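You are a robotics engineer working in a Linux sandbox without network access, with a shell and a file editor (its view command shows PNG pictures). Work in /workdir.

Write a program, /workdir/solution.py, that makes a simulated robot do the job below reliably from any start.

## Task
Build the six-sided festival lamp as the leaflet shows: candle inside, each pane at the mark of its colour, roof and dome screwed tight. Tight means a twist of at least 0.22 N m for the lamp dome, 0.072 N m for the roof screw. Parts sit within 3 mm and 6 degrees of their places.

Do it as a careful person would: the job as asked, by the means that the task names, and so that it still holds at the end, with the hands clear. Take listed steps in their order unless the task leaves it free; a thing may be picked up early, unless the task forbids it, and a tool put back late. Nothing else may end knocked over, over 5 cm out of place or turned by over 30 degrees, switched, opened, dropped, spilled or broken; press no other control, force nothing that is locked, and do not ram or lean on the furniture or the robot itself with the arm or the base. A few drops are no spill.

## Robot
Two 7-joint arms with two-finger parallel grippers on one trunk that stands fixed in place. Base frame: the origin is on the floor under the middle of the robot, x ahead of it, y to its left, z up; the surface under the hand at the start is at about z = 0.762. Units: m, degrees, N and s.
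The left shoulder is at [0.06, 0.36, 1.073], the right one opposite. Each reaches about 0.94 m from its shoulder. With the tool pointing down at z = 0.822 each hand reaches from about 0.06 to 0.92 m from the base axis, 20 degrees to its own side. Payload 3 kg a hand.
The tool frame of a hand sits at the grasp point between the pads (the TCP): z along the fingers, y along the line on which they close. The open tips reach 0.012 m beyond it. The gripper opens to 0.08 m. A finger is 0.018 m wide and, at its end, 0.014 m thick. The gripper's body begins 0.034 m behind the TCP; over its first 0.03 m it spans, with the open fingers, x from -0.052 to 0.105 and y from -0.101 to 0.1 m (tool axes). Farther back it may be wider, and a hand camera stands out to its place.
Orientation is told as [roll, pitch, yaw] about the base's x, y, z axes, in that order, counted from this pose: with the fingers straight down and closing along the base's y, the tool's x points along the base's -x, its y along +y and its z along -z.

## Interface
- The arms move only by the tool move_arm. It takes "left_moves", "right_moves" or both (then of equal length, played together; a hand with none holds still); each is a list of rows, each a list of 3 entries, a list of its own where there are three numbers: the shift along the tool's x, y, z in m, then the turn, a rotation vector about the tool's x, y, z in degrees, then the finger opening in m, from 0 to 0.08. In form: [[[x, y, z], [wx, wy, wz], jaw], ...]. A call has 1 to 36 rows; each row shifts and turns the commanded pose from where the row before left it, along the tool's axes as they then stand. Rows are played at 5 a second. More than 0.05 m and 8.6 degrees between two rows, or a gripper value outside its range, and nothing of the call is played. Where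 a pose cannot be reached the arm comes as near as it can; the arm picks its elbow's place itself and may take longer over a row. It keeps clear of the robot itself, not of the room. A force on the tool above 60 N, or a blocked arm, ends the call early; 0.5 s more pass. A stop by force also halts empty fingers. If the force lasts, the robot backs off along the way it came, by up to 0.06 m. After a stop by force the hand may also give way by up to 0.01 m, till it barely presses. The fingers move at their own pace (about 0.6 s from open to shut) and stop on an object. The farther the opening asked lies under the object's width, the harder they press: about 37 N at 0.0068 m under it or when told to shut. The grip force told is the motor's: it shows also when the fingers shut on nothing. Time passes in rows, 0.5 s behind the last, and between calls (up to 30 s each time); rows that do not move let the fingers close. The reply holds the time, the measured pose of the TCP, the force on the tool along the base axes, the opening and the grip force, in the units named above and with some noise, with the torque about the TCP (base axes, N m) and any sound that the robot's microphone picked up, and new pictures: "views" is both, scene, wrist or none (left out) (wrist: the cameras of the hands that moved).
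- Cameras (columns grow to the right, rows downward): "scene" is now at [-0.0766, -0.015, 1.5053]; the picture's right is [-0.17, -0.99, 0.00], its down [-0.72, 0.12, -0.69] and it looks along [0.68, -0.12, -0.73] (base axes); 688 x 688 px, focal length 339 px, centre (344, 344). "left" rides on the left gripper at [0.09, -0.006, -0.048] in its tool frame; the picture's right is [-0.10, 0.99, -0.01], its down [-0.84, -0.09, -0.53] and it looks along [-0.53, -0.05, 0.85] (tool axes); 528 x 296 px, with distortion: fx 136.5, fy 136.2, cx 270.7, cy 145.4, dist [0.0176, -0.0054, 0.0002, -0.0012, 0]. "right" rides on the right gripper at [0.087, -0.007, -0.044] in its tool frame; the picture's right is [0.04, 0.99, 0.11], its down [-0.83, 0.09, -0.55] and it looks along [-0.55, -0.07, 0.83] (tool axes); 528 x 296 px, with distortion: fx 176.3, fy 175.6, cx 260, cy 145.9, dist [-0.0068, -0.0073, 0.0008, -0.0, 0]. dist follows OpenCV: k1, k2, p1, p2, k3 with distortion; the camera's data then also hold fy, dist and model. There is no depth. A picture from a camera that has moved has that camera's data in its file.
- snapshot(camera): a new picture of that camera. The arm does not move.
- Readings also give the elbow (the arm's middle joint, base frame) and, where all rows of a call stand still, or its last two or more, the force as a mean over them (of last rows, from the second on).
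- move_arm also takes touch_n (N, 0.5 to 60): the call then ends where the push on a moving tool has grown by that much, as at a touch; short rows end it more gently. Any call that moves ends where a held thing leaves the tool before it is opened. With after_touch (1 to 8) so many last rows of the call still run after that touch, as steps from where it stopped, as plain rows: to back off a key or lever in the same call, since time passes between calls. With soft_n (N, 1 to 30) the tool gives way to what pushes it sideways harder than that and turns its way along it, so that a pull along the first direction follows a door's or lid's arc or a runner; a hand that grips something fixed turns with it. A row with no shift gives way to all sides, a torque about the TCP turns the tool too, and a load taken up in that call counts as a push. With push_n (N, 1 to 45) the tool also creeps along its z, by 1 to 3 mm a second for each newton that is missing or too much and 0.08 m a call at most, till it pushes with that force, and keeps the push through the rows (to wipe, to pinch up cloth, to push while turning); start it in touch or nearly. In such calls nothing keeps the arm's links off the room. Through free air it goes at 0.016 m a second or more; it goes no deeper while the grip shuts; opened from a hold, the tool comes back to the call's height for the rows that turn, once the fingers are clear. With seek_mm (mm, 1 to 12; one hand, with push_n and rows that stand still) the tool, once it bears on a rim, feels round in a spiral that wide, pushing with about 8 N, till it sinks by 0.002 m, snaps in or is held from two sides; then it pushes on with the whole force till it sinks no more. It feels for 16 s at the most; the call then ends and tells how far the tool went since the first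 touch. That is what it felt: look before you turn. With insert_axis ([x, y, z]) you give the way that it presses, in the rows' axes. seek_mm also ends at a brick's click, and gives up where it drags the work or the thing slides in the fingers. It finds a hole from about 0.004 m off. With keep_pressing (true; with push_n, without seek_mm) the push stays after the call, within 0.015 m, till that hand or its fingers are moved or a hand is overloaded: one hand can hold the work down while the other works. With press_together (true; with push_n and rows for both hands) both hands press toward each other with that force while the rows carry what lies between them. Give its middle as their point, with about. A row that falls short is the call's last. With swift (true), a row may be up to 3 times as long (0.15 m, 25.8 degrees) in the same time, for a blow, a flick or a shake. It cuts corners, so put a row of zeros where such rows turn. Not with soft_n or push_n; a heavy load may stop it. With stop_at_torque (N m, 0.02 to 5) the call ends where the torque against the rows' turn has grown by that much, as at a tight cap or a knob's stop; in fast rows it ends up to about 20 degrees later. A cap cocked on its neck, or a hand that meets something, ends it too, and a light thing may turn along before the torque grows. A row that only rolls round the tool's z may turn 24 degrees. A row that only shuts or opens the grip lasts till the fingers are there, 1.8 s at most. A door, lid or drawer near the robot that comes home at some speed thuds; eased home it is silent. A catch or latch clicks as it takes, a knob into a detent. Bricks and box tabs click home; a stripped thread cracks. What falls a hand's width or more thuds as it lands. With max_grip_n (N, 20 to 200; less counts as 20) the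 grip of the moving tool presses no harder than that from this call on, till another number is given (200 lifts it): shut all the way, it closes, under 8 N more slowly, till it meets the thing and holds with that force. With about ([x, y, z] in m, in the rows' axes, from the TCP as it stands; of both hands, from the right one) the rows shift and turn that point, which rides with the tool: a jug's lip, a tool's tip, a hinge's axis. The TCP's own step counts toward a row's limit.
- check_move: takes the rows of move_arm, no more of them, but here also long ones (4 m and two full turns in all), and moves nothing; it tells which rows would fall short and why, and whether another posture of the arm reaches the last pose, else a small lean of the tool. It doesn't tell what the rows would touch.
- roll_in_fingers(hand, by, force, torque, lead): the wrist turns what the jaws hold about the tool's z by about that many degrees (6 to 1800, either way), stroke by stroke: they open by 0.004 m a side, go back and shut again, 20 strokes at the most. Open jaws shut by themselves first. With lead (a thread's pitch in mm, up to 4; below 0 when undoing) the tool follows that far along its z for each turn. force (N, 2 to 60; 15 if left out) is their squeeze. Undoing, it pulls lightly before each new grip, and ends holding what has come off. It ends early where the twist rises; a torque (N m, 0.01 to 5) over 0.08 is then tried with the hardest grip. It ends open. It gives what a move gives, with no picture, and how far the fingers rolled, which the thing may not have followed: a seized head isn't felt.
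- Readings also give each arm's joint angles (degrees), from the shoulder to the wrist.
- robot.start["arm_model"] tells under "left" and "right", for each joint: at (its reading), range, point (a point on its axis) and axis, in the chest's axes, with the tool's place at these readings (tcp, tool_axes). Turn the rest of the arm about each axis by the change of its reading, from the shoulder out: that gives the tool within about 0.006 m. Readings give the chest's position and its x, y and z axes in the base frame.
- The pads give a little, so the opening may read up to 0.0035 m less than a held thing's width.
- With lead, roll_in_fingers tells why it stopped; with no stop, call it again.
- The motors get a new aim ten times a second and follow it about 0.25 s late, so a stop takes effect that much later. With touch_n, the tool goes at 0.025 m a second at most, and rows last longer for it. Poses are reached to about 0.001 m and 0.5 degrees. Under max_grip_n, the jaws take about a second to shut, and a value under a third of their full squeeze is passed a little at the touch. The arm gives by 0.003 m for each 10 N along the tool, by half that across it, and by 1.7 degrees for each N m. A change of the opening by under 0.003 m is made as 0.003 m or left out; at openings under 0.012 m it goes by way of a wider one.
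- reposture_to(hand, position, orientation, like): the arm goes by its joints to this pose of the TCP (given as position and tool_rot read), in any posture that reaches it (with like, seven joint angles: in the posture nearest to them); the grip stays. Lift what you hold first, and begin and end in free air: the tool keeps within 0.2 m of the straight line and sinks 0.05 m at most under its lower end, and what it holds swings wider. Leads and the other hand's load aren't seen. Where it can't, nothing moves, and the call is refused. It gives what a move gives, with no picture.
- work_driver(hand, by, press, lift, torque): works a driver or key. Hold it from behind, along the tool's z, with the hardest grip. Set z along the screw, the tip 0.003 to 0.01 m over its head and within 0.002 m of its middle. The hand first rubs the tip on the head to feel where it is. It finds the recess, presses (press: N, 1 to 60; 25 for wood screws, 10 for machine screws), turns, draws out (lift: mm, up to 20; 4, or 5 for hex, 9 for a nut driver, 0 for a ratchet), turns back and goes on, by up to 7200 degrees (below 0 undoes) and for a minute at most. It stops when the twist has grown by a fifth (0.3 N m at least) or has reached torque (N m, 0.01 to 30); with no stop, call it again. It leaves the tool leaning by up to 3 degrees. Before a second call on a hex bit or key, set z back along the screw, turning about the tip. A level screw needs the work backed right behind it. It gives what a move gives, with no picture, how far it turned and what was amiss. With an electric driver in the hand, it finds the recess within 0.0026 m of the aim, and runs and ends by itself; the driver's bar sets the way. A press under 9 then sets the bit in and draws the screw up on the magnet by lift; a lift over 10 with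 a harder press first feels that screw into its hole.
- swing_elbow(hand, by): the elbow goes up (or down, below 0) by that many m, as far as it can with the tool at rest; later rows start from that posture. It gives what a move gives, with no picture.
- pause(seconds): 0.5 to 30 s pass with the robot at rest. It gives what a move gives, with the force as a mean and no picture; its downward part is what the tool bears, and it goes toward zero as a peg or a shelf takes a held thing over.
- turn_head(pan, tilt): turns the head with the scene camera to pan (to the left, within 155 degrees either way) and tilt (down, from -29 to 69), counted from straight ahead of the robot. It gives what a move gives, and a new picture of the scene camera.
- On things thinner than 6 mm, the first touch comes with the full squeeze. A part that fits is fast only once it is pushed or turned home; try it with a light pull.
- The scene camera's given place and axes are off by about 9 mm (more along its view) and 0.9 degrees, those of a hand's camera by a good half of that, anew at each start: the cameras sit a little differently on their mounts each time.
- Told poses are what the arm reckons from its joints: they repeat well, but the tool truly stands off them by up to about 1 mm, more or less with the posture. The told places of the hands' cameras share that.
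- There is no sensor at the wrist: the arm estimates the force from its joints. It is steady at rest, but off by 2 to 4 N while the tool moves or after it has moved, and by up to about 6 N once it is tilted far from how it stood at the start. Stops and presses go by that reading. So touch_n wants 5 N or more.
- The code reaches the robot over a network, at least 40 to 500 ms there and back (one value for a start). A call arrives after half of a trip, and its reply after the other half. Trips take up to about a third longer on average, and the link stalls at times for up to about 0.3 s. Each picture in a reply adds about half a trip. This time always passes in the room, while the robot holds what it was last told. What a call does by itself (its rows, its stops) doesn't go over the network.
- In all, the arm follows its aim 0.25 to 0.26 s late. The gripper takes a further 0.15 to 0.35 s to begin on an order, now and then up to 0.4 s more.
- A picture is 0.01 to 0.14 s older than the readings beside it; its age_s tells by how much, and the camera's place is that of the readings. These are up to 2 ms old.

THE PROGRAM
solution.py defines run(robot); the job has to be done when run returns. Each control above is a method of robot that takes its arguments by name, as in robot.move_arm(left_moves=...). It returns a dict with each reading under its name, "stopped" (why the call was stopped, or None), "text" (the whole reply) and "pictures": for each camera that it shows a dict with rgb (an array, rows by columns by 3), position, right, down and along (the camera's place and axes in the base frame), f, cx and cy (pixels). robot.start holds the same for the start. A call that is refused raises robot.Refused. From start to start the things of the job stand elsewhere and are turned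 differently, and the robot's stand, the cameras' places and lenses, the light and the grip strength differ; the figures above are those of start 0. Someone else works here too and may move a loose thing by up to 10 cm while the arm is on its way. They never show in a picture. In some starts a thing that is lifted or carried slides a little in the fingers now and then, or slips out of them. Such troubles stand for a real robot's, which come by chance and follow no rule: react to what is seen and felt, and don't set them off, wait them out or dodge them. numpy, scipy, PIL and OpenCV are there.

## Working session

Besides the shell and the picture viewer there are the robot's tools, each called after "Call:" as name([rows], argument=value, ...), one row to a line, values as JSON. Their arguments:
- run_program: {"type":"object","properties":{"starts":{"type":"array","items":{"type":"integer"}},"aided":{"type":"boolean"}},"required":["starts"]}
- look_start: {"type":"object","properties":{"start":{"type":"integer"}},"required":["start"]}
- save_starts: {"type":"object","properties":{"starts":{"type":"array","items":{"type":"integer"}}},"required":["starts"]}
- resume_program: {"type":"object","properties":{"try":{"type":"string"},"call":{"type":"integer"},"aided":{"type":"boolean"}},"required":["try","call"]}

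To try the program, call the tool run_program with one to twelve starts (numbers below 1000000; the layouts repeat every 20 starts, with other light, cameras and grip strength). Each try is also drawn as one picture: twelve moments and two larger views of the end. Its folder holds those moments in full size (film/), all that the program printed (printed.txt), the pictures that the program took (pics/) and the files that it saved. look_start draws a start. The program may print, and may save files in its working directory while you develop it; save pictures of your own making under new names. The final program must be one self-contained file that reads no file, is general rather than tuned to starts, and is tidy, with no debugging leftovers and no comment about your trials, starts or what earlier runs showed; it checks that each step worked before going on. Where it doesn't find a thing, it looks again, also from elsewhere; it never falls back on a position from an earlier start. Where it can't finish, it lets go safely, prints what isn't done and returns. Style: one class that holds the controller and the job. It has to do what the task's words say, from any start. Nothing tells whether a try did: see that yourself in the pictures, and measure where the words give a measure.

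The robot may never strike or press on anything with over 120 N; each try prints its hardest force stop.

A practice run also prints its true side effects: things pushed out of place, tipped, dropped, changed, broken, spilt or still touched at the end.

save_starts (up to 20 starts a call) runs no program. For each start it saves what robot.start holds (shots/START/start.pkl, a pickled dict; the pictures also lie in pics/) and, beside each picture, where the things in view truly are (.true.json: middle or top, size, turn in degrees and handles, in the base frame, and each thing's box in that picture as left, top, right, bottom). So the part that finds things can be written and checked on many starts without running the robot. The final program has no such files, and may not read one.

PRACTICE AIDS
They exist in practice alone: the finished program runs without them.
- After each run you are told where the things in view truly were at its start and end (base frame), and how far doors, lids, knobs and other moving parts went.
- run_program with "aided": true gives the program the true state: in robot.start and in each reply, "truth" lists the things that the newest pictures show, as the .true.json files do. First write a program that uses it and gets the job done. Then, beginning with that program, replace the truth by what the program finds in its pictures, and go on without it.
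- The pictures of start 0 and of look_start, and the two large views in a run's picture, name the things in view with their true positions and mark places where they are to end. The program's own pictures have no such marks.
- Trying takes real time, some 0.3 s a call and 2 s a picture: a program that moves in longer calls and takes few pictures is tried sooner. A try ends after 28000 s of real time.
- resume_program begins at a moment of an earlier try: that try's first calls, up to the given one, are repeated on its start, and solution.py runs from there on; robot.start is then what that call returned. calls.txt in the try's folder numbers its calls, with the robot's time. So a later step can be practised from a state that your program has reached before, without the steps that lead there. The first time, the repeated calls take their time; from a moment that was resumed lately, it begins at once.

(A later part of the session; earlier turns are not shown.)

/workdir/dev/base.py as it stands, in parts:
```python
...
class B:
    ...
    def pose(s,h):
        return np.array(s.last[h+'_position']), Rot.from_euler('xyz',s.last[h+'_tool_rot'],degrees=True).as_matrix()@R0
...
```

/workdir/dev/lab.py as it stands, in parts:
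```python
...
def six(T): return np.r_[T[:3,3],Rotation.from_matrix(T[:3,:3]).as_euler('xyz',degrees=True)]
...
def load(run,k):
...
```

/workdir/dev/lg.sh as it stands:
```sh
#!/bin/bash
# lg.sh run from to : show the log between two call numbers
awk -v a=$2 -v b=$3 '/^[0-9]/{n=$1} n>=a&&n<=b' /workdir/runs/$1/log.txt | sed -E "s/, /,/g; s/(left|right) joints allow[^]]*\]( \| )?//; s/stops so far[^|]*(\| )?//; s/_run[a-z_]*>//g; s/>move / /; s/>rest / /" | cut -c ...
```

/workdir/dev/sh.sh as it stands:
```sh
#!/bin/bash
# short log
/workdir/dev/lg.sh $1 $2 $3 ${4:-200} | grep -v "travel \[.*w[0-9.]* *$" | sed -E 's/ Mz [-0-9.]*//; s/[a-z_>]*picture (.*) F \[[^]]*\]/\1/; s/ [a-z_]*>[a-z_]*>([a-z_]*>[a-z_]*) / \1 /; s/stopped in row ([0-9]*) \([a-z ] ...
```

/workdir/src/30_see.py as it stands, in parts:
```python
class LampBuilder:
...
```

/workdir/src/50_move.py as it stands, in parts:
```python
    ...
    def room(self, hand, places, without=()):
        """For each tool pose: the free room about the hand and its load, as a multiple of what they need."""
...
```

```bash
cd /workdir; dev/sh.sh 074_start140 186 347 190 | grep -v "settle\|thread" | cut -c1-135 | sed -E 's/ F \[[^]]*\]//'
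```

```text
186 t397 r [644.5,-124.4,936.5] [0.4,-0.4,50.1] w21.8 PIC 
=== 4 pane 3 (call 186)
189 t400 r [501.4,28.5,914.8] [-0.4,0.2,52.0] w21.8 PIC 
191 t404 r [498.3,46.3,900.7] [-0.4,0.1,12.1] w21.8 PIC 
    search red pane  True [0.86,0.75] [497.3,47.3,772.0,0.1,0.1,12.6] 
196 t410 r take_by_top>take [496.9,47.7,865.5] [0.0,-0.1,12.6] w21.8  
197 t412 r take>grip [496.9,47.8,865.5] [0.1,-0.1,12.6] w4.1  
198 t413 r lift>lift [496.9,47.3,895.7] [0.3,0.3,12.6] w4.1  
199 t414 r pick>lift [497.7,47.4,901.1] [3.3,0.0,12.6] w4.1  
200 t416 r pick>lift [497.9,47.1,901.0] [3.3,0.0,12.7] w21.8  
201 t417 r lift>lift [497.7,47.9,925.6] [3.3,0.0,12.6] w21.8  
202 t420 r pick>lift [497.1,47.4,926.1] [3.3,0.0,12.7] w0.0  
!!! Trouble with pane 3: the red pane slipped out of the fingers
205 t433 l [379.1,32.5,1020.9] [0.2,-0.1,0.2] w21.8 PIC 
207 t437 l [455.0,164.6,1020.1] [-0.4,-0.1,-80.1] w21.8 PIC 
209 t441 l [599.9,112.2,1021.3] [0.2,0.3,-159.9] w21.8 PIC 
    search red pane  True [0.0,0.88] [462.5,-49.7,780.9,83.4,14.4,162.9] 
213 t456 r [581.7,147.3,912.0] [0.0,0.0,12.8] w21.8 PIC 
215 t459 r [587.3,165.8,900.6] [0.1,0.2,-26.7] w21.8 PIC 
    search red pane  True [0.89,0.78] [587.5,166.8,772.5,-0.2,-0.3,152.6] 
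217 t463 r take_by_top>take [588.1,166.2,866.5] [0.1,0.1,-27.5] w21.8  
218 t466 r take>grip [588.0,166.2,866.5] [0.1,0.1,-27.5] w4.1  
219 t468 r lift>lift [588.0,166.6,941.2] [0.0,0.1,-27.5] w4.1  
222 t474 r [569.1,-190.6,1017.6] [0.1,-0.1,109.9] w4.1 PIC 
224 t477 r [578.1,-172.6,1002.5] [0.3,-0.1,149.5] w4.1 PIC 
    search red pane HELD True [0.82] [0.2,-0.0,93.8,179.9,0.1,0.5] 
    search frame  True [0.95,0.83] [606.4,-123.4,772.3,0.0,0.0,-0.4] 
230 t486 r lift>lift [571.7,-164.2,984.9] [0.0,7.2,150.4] w4.1  
231 t488 r lift>lift [571.0,-163.9,1015.5] [0.0,6.9,150.4] w4.1  
233 t501 r experiment>fit_pane>put_back [588.8,166.3,912.9] [0.0,0.2,-27.7] w4.1  
234 t507 r experiment>fit_pane>put_back [588.3,165.9,867.0] [-0.1,0.2,-27.7] w4.1  r26 TOUCH
235 t508 r let_go>grip [588.3,165.9,867.0] [-0.1,0.2,-27.7] w21.8  
236 t509 r lift>lift [588.5,165.7,906.4] [-0.1,0.2,-27.7] w21.8  
!!! Trouble with pane 3: the red pane catches 6 mm down its grooves
238 t516 r make_way>park [593.7,-668.6,1164.3] [-0.1,-0.3,19.9] w21.8  right hand out of reach,approached as far as the
239 t518 r make_way>park [594.2,-668.3,1163.9] [0.1,0.1,19.9] w21.8  
241 t523 l [469.3,145.2,1020.8] [0.1,0.0,-0.1] w21.8 PIC 
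243 t527 l [547.4,278.7,1020.1] [-0.3,-0.1,-79.7] w21.8 PIC 
245 t531 l [690.7,224.3,1021.7] [-0.1,0.2,-160.3] w21.8 PIC 
    search red pane  True [0.0,0.86] [570.4,262.6,774.8,76.3,-1.0,8.5] 
248 t540 l [674.4,185.9,915.7] [0.3,0.0,-29.8] w21.8 PIC 
250 t543 l [677.8,165.2,900.7] [0.2,0.0,10.2] w21.8 PIC 
    search yellow pane  True [0.92,0.81] [677.6,165.9,772.6,0.0,0.2,10.6] 
255 t549 l take_by_top>take [677.9,165.0,866.3] [-0.3,0.2,10.7] w21.8  
256 t551 l take>grip [678.2,164.9,865.8] [-0.2,0.4,10.7] w4.1  
257 t553 l lift>lift [677.6,165.5,940.9] [-0.2,0.4,10.7] w4.1  
260 t559 l [568.4,-56.9,1016.2] [0.1,0.0,-110.1] w4.1 PIC 
262 t562 l [577.8,-73.7,1002.2] [0.0,0.1,-150.5] w4.1 PIC 
    search yellow pane HELD True [0.81] [-0.1,0.2,93.3,-179.8,0.1,179.9] 
    search frame  True [0.91,0.79] [606.2,-124.0,772.3,0.0,0.0,-0.3] 
269 t572 l lift>lift [567.5,-80.1,982.0] [-0.3,7.6,-150.5] w4.1  
274 t583 l let_go>grip [577.2,-74.7,881.4] [-0.2,0.0,-150.6] w21.8  
275 t584 l lift>lift [577.0,-74.0,920.9] [-0.2,0.0,-150.6] w21.8  
277 t587 l [567.4,-57.1,936.2] [-0.4,0.1,-110.3] w21.8 PIC 
=== 5 pane 4 (call 277)
281 t600 r [486.9,182.8,914.6] [-0.1,0.1,-6.4] w21.8 PIC 
283 t604 r [498.2,166.6,901.0] [-0.3,0.1,33.4] w21.8 PIC 
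    search yellow pane  True [0.93,0.81] [497.7,167.3,772.6,0.2,0.1,34.3] 
285 t608 r take_by_top>take [498.1,167.2,865.4] [0.1,0.4,34.0] w21.8  
286 t610 r take>grip [498.1,167.0,865.5] [0.0,0.4,34.0] w4.1  
287 t612 r lift>lift [497.8,166.9,940.9] [0.1,0.4,34.0] w4.1  
290 t616 r [644.5,-190.8,1015.8] [-0.3,-0.1,69.7] w4.1 PIC 
292 t620 r [634.5,-173.8,1001.9] [0.1,0.1,29.6] w4.1 PIC 
    search yellow pane HELD True [0.91] [0.1,0.1,93.1,-180.0,-0.1,-179.8] 
    search frame  True [0.95,0.84] [606.6,-123.4,772.4,0.0,0.0,-0.4] 
296 t627 r lift>lift [647.6,-171.7,983.1] [0.0,7.6,30.0] w4.1  
302 t635 r lift>lift [644.0,-172.4,1016.1] [0.1,-0.7,29.6] w4.1  
304 t646 r experiment>fit_pane>put_back [497.0,165.9,914.6] [0.2,0.3,34.1] w4.1  
305 t652 r experiment>fit_pane>put_back [496.6,166.0,867.5] [0.2,0.3,34.1] w4.1  r26 TOUCH
306 t653 r let_go>grip [496.6,166.0,867.5] [0.2,0.3,34.1] w21.8  
307 t654 r lift>lift [496.0,165.9,906.7] [0.2,0.3,34.0] w21.8  
!!! Trouble with pane 4: the yellow pane catches 3 mm down its grooves
310 t666 l [377.5,144.9,1021.4] [0.1,-0.1,-0.1] w21.8 PIC 
312 t670 l [455.6,278.2,1020.1] [-0.2,-0.2,-79.9] w21.8 PIC 
314 t674 l [598.8,225.2,1021.1] [-0.1,0.0,-160.0] w21.8 PIC 
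    search yellow pane  True [0.73,0.44] [486.6,159.2,773.0,-0.2,-0.6,33.5] 
317 t681 l [591.4,254.7,845.6] [1.4,0.2,-121.5] w59.9 PIC 
320 t687 l [571.7,251.7,830.9] [0.8,-0.8,-81.6] w59.9 PIC 
    search red pane  True [0.96,0.4] [570.7,263.1,774.0,76.0,0.3,8.1] 
323 t695 l take_fallen>take [572.6,251.9,785.0] [-0.3,-1.0,-82.1] w59.9  
324 t697 l take>grip [572.7,251.9,784.9] [-0.3,-1.0,-82.0] w50.0  
325 t699 l lift>lift [572.7,251.8,860.0] [-0.4,-0.9,-82.0] w50.0  
327 t702 l [430.2,54.7,1037.6] [0.0,-31.9,-89.8] w50.0 PIC 
    search red pane HELD True [0.77] [11.2,0.4,10.2,-102.6,0.2,90.4] 
330 t709 r [431.5,-56.9,1107.4] [37.3,-27.7,30.6] w21.8 PIC 
332 t712 r [430.0,-32.2,1113.1] [45.6,-0.3,0.1] w21.8 PIC 
    search red pane  False [0.0,-0.72] [430.5,58.8,1023.1,45.5,-0.3,-0.0] 
!!! Trouble with pane 4: the red pane isn't where it was seen
334 t717 l [430.5,55.6,1037.3] [-0.1,-32.3,-89.8] w50.0 PIC 
    search red pane HELD True [0.81] [11.5,0.5,9.9,-102.5,0.3,90.3] 
337 t721 r [430.4,-55.7,1109.4] [37.3,-27.2,30.8] w21.8 PIC 
339 t724 r [430.6,-30.4,1112.3] [45.4,-0.4,-0.1] w21.8 PIC 
    search red pane  False [0.0,-0.82] [430.9,60.0,1022.8,45.2,-0.3,0.0] 
!!! Trouble with pane 4: the red pane isn't where it was seen
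341 t728 l [429.4,56.3,1036.9] [-0.8,-32.6,-89.4] w50.0 PIC 
    search red pane HELD True [0.79] [11.8,0.6,9.6,-102.4,0.2,90.5] 
344 t732 r [430.1,-53.9,1109.8] [37.6,-26.9,30.7] w21.8 PIC 
346 t736 r [430.0,-30.1,1113.0] [45.1,0.5,-0.2] w21.8 PIC 
    search red pane  False [0.0,-0.62] [429.8,61.1,1022.4,45.0,0.2,-0.1] 
!!! Trouble with pane 4: the red pane isn't where it was seen
```

```bash
cd /workdir && dev/sh.sh 074_start93 178 268 190 | grep -v "settle\|thread\|PIC" | cut -c1-150 | sed -E 's/ F \[[^]]*\]//'; grep -n "pane  \|marks\|^    \[" runs/074_start93/log.txt | head -22 | cut -c1-120
```

```text
=== 4 pane 3 (call 178)
    search blue pane  True [0.79,0.7] [562.9,153.5,812.9,-0.1,0.0,34.1] 
186 t407 l take_by_top>take [563.6,154.1,906.5] [0.3,0.2,-145.8] w21.9  
187 t410 l take>grip [563.6,154.0,906.7] [0.3,0.2,-145.9] w4.1  
188 t411 l lift>lift [563.3,153.9,936.5] [0.2,0.2,-145.8] w4.1  
189 t412 l pick>lift [563.4,154.4,942.3] [2.8,0.2,-145.8] w4.1  
190 t413 l pick>lift [563.5,154.3,942.3] [2.8,0.2,-145.8] w21.9  
191 t415 l lift>lift [563.0,153.8,967.4] [2.8,0.3,-145.8] w21.9  
192 t418 l pick>lift [563.0,153.9,967.1] [2.8,0.2,-145.8] w0.0  
!!! Trouble with pane 3: the blue pane slipped out of the fingers
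    search blue pane  True [0.33,0.86] [631.1,264.6,812.9,80.4,11.7,-36.9] 
    search yellow pane  True [0.85,0.78] [503.0,248.6,815.5,89.1,0.0,6.1] 
206 t455 l take_fallen>take [512.2,163.7,843.7] [0.2,14.0,95.9] w60.9  r9 TOUCH
207 t456 l lift>lift [512.2,163.7,843.8] [0.2,14.1,95.9] w60.9  
208 t457 l take>grip [512.2,163.7,843.8] [0.2,14.1,95.9] w60.9  
209 t458 l take_fallen>take [510.3,169.5,869.2] [-0.1,13.6,96.4] w60.9  
!!! Trouble with pane 3: the fingers missed the yellow pane
    search yellow pane  True [0.73,0.79] [503.3,247.3,816.5,90.3,-0.5,6.0] 
219 t490 l take_fallen>take [511.7,165.9,841.8] [-0.1,-0.1,96.0] w60.9  r10 TOUCH
220 t491 l lift>lift [511.6,165.9,841.9] [-0.2,-0.1,96.0] w60.9  
221 t492 l take>grip [511.6,165.9,841.9] [-0.2,-0.1,96.0] w60.9  
222 t493 l take_fallen>take [510.8,165.0,869.3] [-0.8,-0.4,96.0] w60.9  
!!! Trouble with pane 3: the fingers missed the yellow pane
    search yellow pane  True [0.84,0.73] [503.4,247.2,816.3,90.2,0.3,6.2] 
231 t508 l take_fallen>take [513.0,162.4,843.4] [0.1,12.9,96.4] w60.9  r9 TOUCH
232 t509 l lift>lift [513.0,162.3,843.5] [0.2,13.0,96.4] w60.9  
233 t510 l take>grip [513.0,162.3,843.5] [0.1,13.0,96.4] w60.9  
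234 t511 l take_fallen>take [512.7,167.3,867.9] [0.5,12.4,96.5] w60.9  
!!! Trouble with pane 3: the fingers missed the yellow pane
    search yellow pane  True [0.8,0.7] [503.7,247.0,816.6,90.2,-0.1,6.0] 
242 t530 l take_fallen>take [512.6,165.5,842.1] [0.0,0.1,95.8] w60.9  r10 TOUCH
243 t531 l lift>lift [512.5,165.4,842.1] [0.0,0.1,95.9] w60.9  
244 t532 l take>grip [512.5,165.4,842.1] [0.0,0.1,95.9] w60.9  
245 t533 l take_fallen>take [511.5,165.8,870.0] [-0.1,-0.3,95.9] w60.9  
!!! Trouble with pane 3: the fingers missed the yellow pane
    search yellow pane  True [0.84,0.73] [503.5,247.4,816.5,90.1,-0.1,6.1] 
253 t546 l take_fallen>take [512.8,162.0,843.7] [-0.1,12.6,96.2] w60.9  r9 TOUCH
254 t547 l lift>lift [512.6,162.1,844.8] [-0.2,12.7,96.2] w60.9  
255 t548 l take>grip [512.6,162.1,844.7] [-0.2,12.6,96.2] w60.9  
256 t550 l take_fallen>take [511.7,167.6,867.3] [-0.2,13.2,95.7] w60.9  
!!! Trouble with pane 3: the fingers missed the yellow pane
    search yellow pane  True [0.81,0.7] [503.7,247.0,816.8,90.3,-0.1,6.0] 
264 t566 l take_fallen>take [512.4,164.8,842.1] [0.0,-0.3,96.0] w60.9  r10 TOUCH
265 t567 l lift>lift [512.3,164.7,842.1] [0.1,-0.3,96.0] w60.9  
266 t568 l take>grip [512.3,164.7,842.1] [0.1,-0.3,96.0] w60.9  
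267 t569 l take_fallen>take [512.1,165.5,870.1] [0.1,-0.3,96.0] w60.9  
!!! Trouble with pane 3: the fingers missed the yellow pane
18:    search red pane  True [0.67] [382.0, 262.1, 813.5, 0.2, -0.8, 19.1] 
19:    search yellow pane  True [0.7] [473.4, 144.7, 813.2, 0.0, 0.2, 167.9] 
20:    search blue pane  True [0.7] [384.1, 135.2, 813.2, -0.7, -0.0, 32.5] 
21:    search red pane  True [0.59] [566.8, 267.2, 813.2, -0.0, -1.2, 168.1] 
22:    search yellow pane  True [0.68] [474.1, 273.6, 813.5, 0.2, -0.4, 23.7] 
23:    search blue pane  True [0.69] [562.8, 153.5, 813.6, -0.2, 0.1, 34.2] 
53:    ['yellow', 'blue', 'red', 'yellow', 'blue', 'red'] [('left', [-2.4, 3.2, 8.9, -0.4, 0.2, -0.7], [0.98000001907348
83:    search yellow pane  True [0.79, 0.69] [472.6, 145.4, 813.5, -0.0, -0.5, 167.3] 
119:    search yellow pane  True [0.3, 0.87] [503.1, 248.2, 817.0, 90.2, 0.2, 6.0] 
124:    search yellow pane  True [0.85, 0.75] [473.6, 272.9, 813.2, 0.1, 0.5, 23.9] 
154:    search blue pane  True [0.73, 0.64] [383.7, 135.8, 812.8, 0.0, 0.0, 33.2] 
184:    search blue pane  True [0.62, 0.4] [383.4, 136.3, 814.5, 0.0, -0.0, 33.2] 
189:    search blue pane  True [0.84, 0.72] [383.1, 135.9, 812.9, 0.0, 0.0, 34.2] 
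218:    search blue pane  True [0.79, 0.7] [562.9, 153.5, 812.9, -0.1, 0.0, 34.1] 
234:    search blue pane  True [0.33, 0.86] [631.1, 264.6, 812.9, 80.4, 11.7, -36.9] 
240:    search yellow pane  True [0.85, 0.78] [503.0, 248.6, 815.5, 89.1, 0.0, 6.1] 
254:    search yellow pane  True [0.73, 0.79] [503.3, 247.3, 816.5, 90.3, -0.5, 6.0] 
265:    search yellow pane  True [0.84, 0.73] [503.4, 247.2, 816.3, 90.2, 0.3, 6.2] 
279:    search yellow pane  True [0.8, 0.7] [503.7, 247.0, 816.6, 90.2, -0.1, 6.0] 
290:    search yellow pane  True [0.84, 0.73] [503.5, 247.4, 816.5, 90.1, -0.1, 6.1] 
303:    search yellow pane  True [0.81, 0.7] [503.7, 247.0, 816.8, 90.3, -0.1, 6.0] 
314:    search yellow pane  True [0.9, 0.68] [503.6, 247.5, 816.5, 90.1, 0.2, 6.1] 
```

```bash
cd /workdir; grep "pane stand" runs/074_start93/log.txt | cut -c1-90; cd dev; cat > t63.py <<'E'
from lab import *
d='/workdir/runs/074_start93/'; R=pickle.load(open(d+'rec.pkl','rb')); S=pickle.load(open(d+'state4.pkl','rb'))
b=LampBuilder(NS(start={**R[200][2],'pictures':{}}))
for p,q in zip(b.parts,S.pop('_parts')): p.__dict__.update(q)
b.__dict__.update(S)
for p in b.panes:
    if p.tone=='blue' and p.seat is None: p.pose=pose(631.1,264.6,812.9,-36.9,11.7,80.4)
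y=[p for p in b.panes if p.tone=='yellow' and p.seat is None][0]; b.openings['left']=60.5
P=y.pose@y.holds
print(b.room('left',P,[y]).reshape(-1,4)); print(P[::4,:3,3]); print(b.room('left',P,[y,*b.stands]).reshape(-1,4))
for s in b.stands: print(None if s.pose is None else six(inv(b.board)@s.pose))
E
python t63.py; cd ..; python3 - <<'E'
import glob,re,ast,numpy as np,collections
C=collections.Counter(); A=[]
for f in sorted(glob.glob('runs/0[4-7]*/log.txt')):
    L=open(f).read()
    if '=== 0' not in L: continue
    s=re.findall(r'search pane stand +(\w+) \[(.*?)\] (\[.*?\]|None)',L)
    if len(s)==6: C[sum(x[0]=='True' for x in s)]+=1
print(C)
E
```

```text
    search pane stand  False [0.49] None 
    search pane stand  False [0.49] None 
    search pane stand  False [0.49] None 
    search pane stand  False [0.49] None 
    search pane stand  False [0.49] None 
    search pane stand  False [0.49] None 
[[-4.62 -3.32 -4.88 -2.12]
 [-3.98 -2.71 -4.88 -1.64]
 [-4.87 -3.94 -4.88 -2.73]
 [-3.35 -2.09 -4.88 -1.42]
 [-4.87 -4.16 -4.88 -3.16]
 [-0.5  -1.07 -0.89 -2.09]
 [-1.07 -1.18 -0.67 -2.67]
 [ 0.46  0.01 -1.71 -1.51]
 [-0.91 -1.54 -1.27 -3.24]
 [-0.07  1.12 -2.52 -0.89]]
[[506.49 216.38 824.87]
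 [507.55 206.44 824.83]
 [505.44 226.33 824.9 ]
 [508.6  196.49 824.8 ]
 [504.39 236.27 824.93]
 [510.7  176.71 824.74]
 [509.64 186.65 824.77]
 [511.75 166.76 824.71]
 [508.59 196.59 824.8 ]
 [512.8  156.82 824.68]]
[[-4.62 -3.32 -4.88 -2.12]
 [-3.98 -2.71 -4.88 -1.64]
 [-4.87 -3.94 -4.88 -2.73]
 [-3.35 -2.09 -4.88 -1.42]
 [-4.87 -4.16 -4.88 -3.16]
 [-0.5  -1.07 -0.89 -2.09]
 [-1.07 -1.18 -0.67 -2.67]
 [ 0.46  0.01 -1.71 -1.51]
 [-0.91 -1.54 -1.27 -3.24]
 [-0.07  1.12 -2.52 -0.89]]
None
None
None
None
None
None
Counter({1: 26, 2: 22, 3: 20, 0: 9, 4: 8, 5: 1, 6: 1})
```

View /workdir/runs/074_start93/film.png

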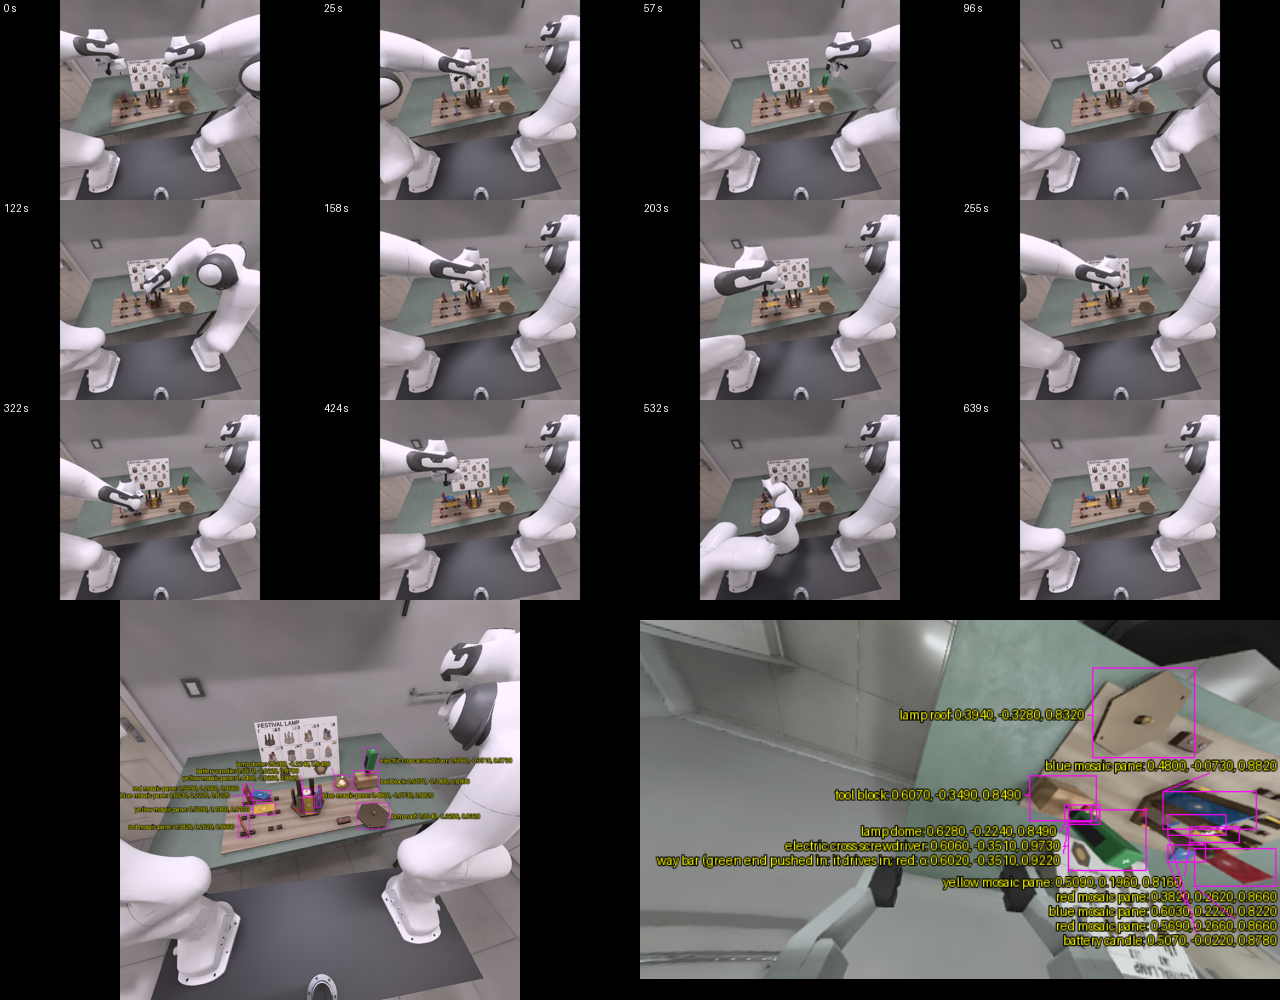

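```bash
cd /workdir && python3 - <<'E'
import glob,re,ast,numpy as np,collections
D=collections.defaultdict(list)
for f in sorted(glob.glob('runs/0[4-7]*/log.txt')):
    L=open(f).read()
    if '=== 0' not in L: continue
    fr=[ast.literal_eval(x) for x in re.findall(r'search frame +True \[.*?\] (\[.*?\])',L)]
    if len(fr)<2: continue
    fr=fr[1]
    s=[ast.literal_eval(x) for x in re.findall(r'search pane stand +True \[.*?\] (\[.*?\])',L)]
    if len(s)<2: continue
    lay=int(f.split('start')[1].split('/')[0])%20
    D[lay].append((len(s),fr,s))
for lay in sorted(D):
    n,fr,s=max(D[lay],key=lambda x:x[0]); s=np.array(s); a=np.radians(fr[5]); R=np.array([[np.cos(a),np.sin(a)],[-np.sin(a),np.cos(a)]])
    print(lay,'dyaw',(s[:,5]-fr[5]).round(0).tolist(),sorted(((s[:,:2]-fr[:2])@R.T).round(0).astype(int).tolist()))
E
sed -n 1,54p src/35_find.py; sed -n 60,117p src/10_head.py
```

```text
0 dyaw [-0.0, -0.0, -1.0, -1.0] [[-110, 169], [-19, 169], [-19, 290], [70, 169]]
1 dyaw [0.0, 0.0, 0.0] [[-110, 170], [-20, 169], [-20, 290]]
2 dyaw [-0.0, -1.0, -4.0, 0.0] [[-109, 169], [-19, 169], [-18, 287], [70, 288]]
3 dyaw [0.0, -1.0, 1.0] [[-109, 168], [70, 170], [70, 288]]
4 dyaw [1.0, 0.0] [[-110, 290], [-20, 170]]
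5 dyaw [1.0, 0.0, 1.0, 1.0, 0.0, 1.0] [[-110, 169], [-110, 288], [-20, 169], [-20, 288], [70, 168], [70, 289]]
6 dyaw [-1.0, -1.0, -1.0, -1.0] [[-109, 164], [-20, 126], [71, 163], [71, 284]]
7 dyaw [-0.0, -1.0, -1.0, -0.0, -0.0] [[-111, 291], [-110, 169], [-20, 169], [70, 169], [70, 289]]
9 dyaw [1.0, 0.0] [[-110, 169], [-21, 169]]
10 dyaw [1.0, -0.0] [[-110, 169], [-20, 169]]
12 dyaw [-1.0, 4.0, 1.0] [[-37, 292], [-20, 282], [-19, 162]]
14 dyaw [-0.0, 0.0] [[-110, 168], [-20, 168]]
15 dyaw [-2.0, -1.0, 1.0] [[-19, 172], [71, 172], [72, 194]]
17 dyaw [4.0, 4.0, 2.0, 5.0] [[-123, 278], [-34, 286], [-25, 165], [65, 173]]
18 dyaw [-1.0, 0.0, -2.0] [[-107, 163], [-104, 283], [-15, 282]]
    # ------------------------------------------------------------ finding things

    @staticmethod
    def tone_map(view, tone):
        """Which pixels of a view have a tone. Steel is told by a sparkle that, unlike a hole, isn't only dark."""
        if tone not in view.maps and tone == "steel":
            specks = view.image[..., 2] - cv2.medianBlur(np.uint8(view.image[..., 2]), 11)
            bright = 4 * cv2.dilate(specks, np.ones((7, 7))) > cv2.dilate(-specks, np.ones((7, 7)))
            view.maps[tone] = bright * view.sparkle > 9 * view.grain ** 2
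        if tone not in view.maps:
            hsv = cv2.cvtColor(view.image / view.camera.white.astype(np.float32), cv2.COLOR_RGB2HSV)
            hsv[..., 0] = (hsv[..., 0] + 60) % 360 - 60
            hsv[..., 2] /= np.median(hsv[..., 2])
            view.maps[tone] = ((hsv >= TONES[tone][0]) & (hsv <= TONES[tone][1])).all(2)
        return view.maps[tone]

    @staticmethod
    def edge_map(view):
        """For each of eight directions, each pixel's distance from the nearest edge that runs that way."""
        if "edges" not in view.maps:
            channel = np.hypot(*view.slopes).argmax(2)[..., None]
            dx, dy = (np.take_along_axis(slope, channel, 2)[..., 0] * 50 / view.grain for slope in view.slopes)
            edges = cv2.Canny(dx.astype(np.int16), dy.astype(np.int16), 110, 190, L2gradient=True) > 0
            way = np.arctan2(dx, -dy) * 8 / np.pi
            view.maps["edges"] = np.array([
                cv2.distanceTransform(np.uint8(~edges | (abs((way - k + 4) % 8 - 4) > 1)), cv2.DIST_L2, 3)
                for k in range(8)])
        return view.maps["edges"]

    def pixels_of(self, view, points):
        pixels, inside = self.project(view, points)
        columns, rows = np.moveaxis(np.where(inside[..., None], pixels + 0.5, 0).astype(np.int32), -1, 0)
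        return pixels, rows, columns, inside

    def tone_score(self, part, views, poses):
        """For each pose: the share of the part's core that has its tone."""
        hits = count = 0
        for view in views:
            places = np.float32(view.tool @ poses if part.hand else poses)
            _, rows, columns, inside = self.pixels_of(view, carry(places, part.shape.core))
            if len(poses) == 1:
                inside = self.in_sight(view, carry(places[0], part.shape.core), without=part)[None]
            hits = hits + (self.tone_map(view, part.tone)[rows, columns] & inside).sum(1)
            count = count + inside.sum(1)
        return hits / (count + 2)

    def edge_score(self, part, views, poses, blur):
        """For each pose: how well the part's outline lies, within a blur in mm, on edges of its direction."""
        hits, count = np.zeros((2, len(poses)))
        for view in views:
            places = np.float32(view.tool @ poses if part.hand else poses)
            eyes = np.einsum("nji,nj->ni", places[:, :3, :3], (view.tool @ view.camera.mount - places)[:, :3, 3])
            aspects = np.round(3 * unit(eyes - part.shape.core.mean(0))) @ [1, 7, 49]
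            for aspect in np.unique(aspects):


def thinned(rows, count):
    return rows[np.linspace(0, len(rows) - 1, min(count, len(rows))).astype(int)]


def spread_out(origin, xs, ys, zs=(0,), yaws=(0,), rests=(np.eye(4),)):
    """Every resting pose, at every turn and every grid point in the origin's axes."""
    turns = np.array([origin @ pose(yaw=yaw) @ rest for yaw in yaws for rest in rests], np.float32)
    shifts = np.stack(np.meshgrid(xs, ys, zs), -1).reshape(-1, 1, 3) @ origin[:3, :3].T
    poses = np.tile(turns, (len(shifts), 1, 1, 1))
    poses[..., :3, 3] += shifts
    return poses.reshape(-1, 4, 4)


def box(xs, ys, zs):
    return np.array(list(product(xs, ys, zs)), float)


def lathe(*profile, sides=32, start=0.0):
    """The corners of regular polygons about the z axis, one for each (radius, height)."""
    angles = np.radians(start + np.arange(sides) * 360 / sides)
    return np.array([(r * np.cos(a), r * np.sin(a), z) for r, z in profile for a in angles])


def patch(xs, ys, z):
    return box(xs, ys, [z])[[0, 2, 3, 1]]


def shape(solids, marks=(), plain=(), spacing=5.0, core=None):
    """A model of convex solids and flat marks, with points along their edges. Plain solids only hide."""
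    edges = []
    for corners in solids:
        hull = ConvexHull(corners)
        for face, side in product(range(len(hull.simplices)), range(3)):
            other = hull.neighbors[face, side]
            normals = hull.equations[[face, other], :3]
            if other > face and normals[0] @ normals[1] < 0.9999:
                edges.append((*corners[np.delete(hull.simplices[face], side)], *normals))
    for corners in marks:
        normal = unit(np.cross(corners[1] - corners[0], corners[2] - corners[1]))
        edges += [(a, b, normal, normal) for a, b in zip(corners, np.roll(corners, -1, 0))]
    samples = []
    for a, b, first, second in edges:
        count = max(1, int(norm(b - a) / spacing))
        samples += [(a + (b - a) * (k + 1) / (count + 1), unit(b - a), first, second) for k in range(count)]
    points, tangents, first, second = np.swapaxes(samples, 0, 1)
    bodies = [*solids, *plain]
    if core is None:
        core = thinned(solids[0] + 0.35 * (solids[0].mean(0) - solids[0]), 11)
    return SimpleNamespace(
        points=points, tangents=tangents, first=first, second=second, core=core,
        bodies=bodies, corners=np.vstack(bodies), top=np.vstack(bodies)[:, 2].max(),
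        sharp=((first * second).sum(1) < 0.8) | (first == second).all(1),
        planes=[np.unique(ConvexHull(corners).equations.round(5), axis=0) for corners in bodies],
        balls=[(corners.mean(0), norm(corners - corners.mean(0), axis=1).max()) for corners in bodies])
```

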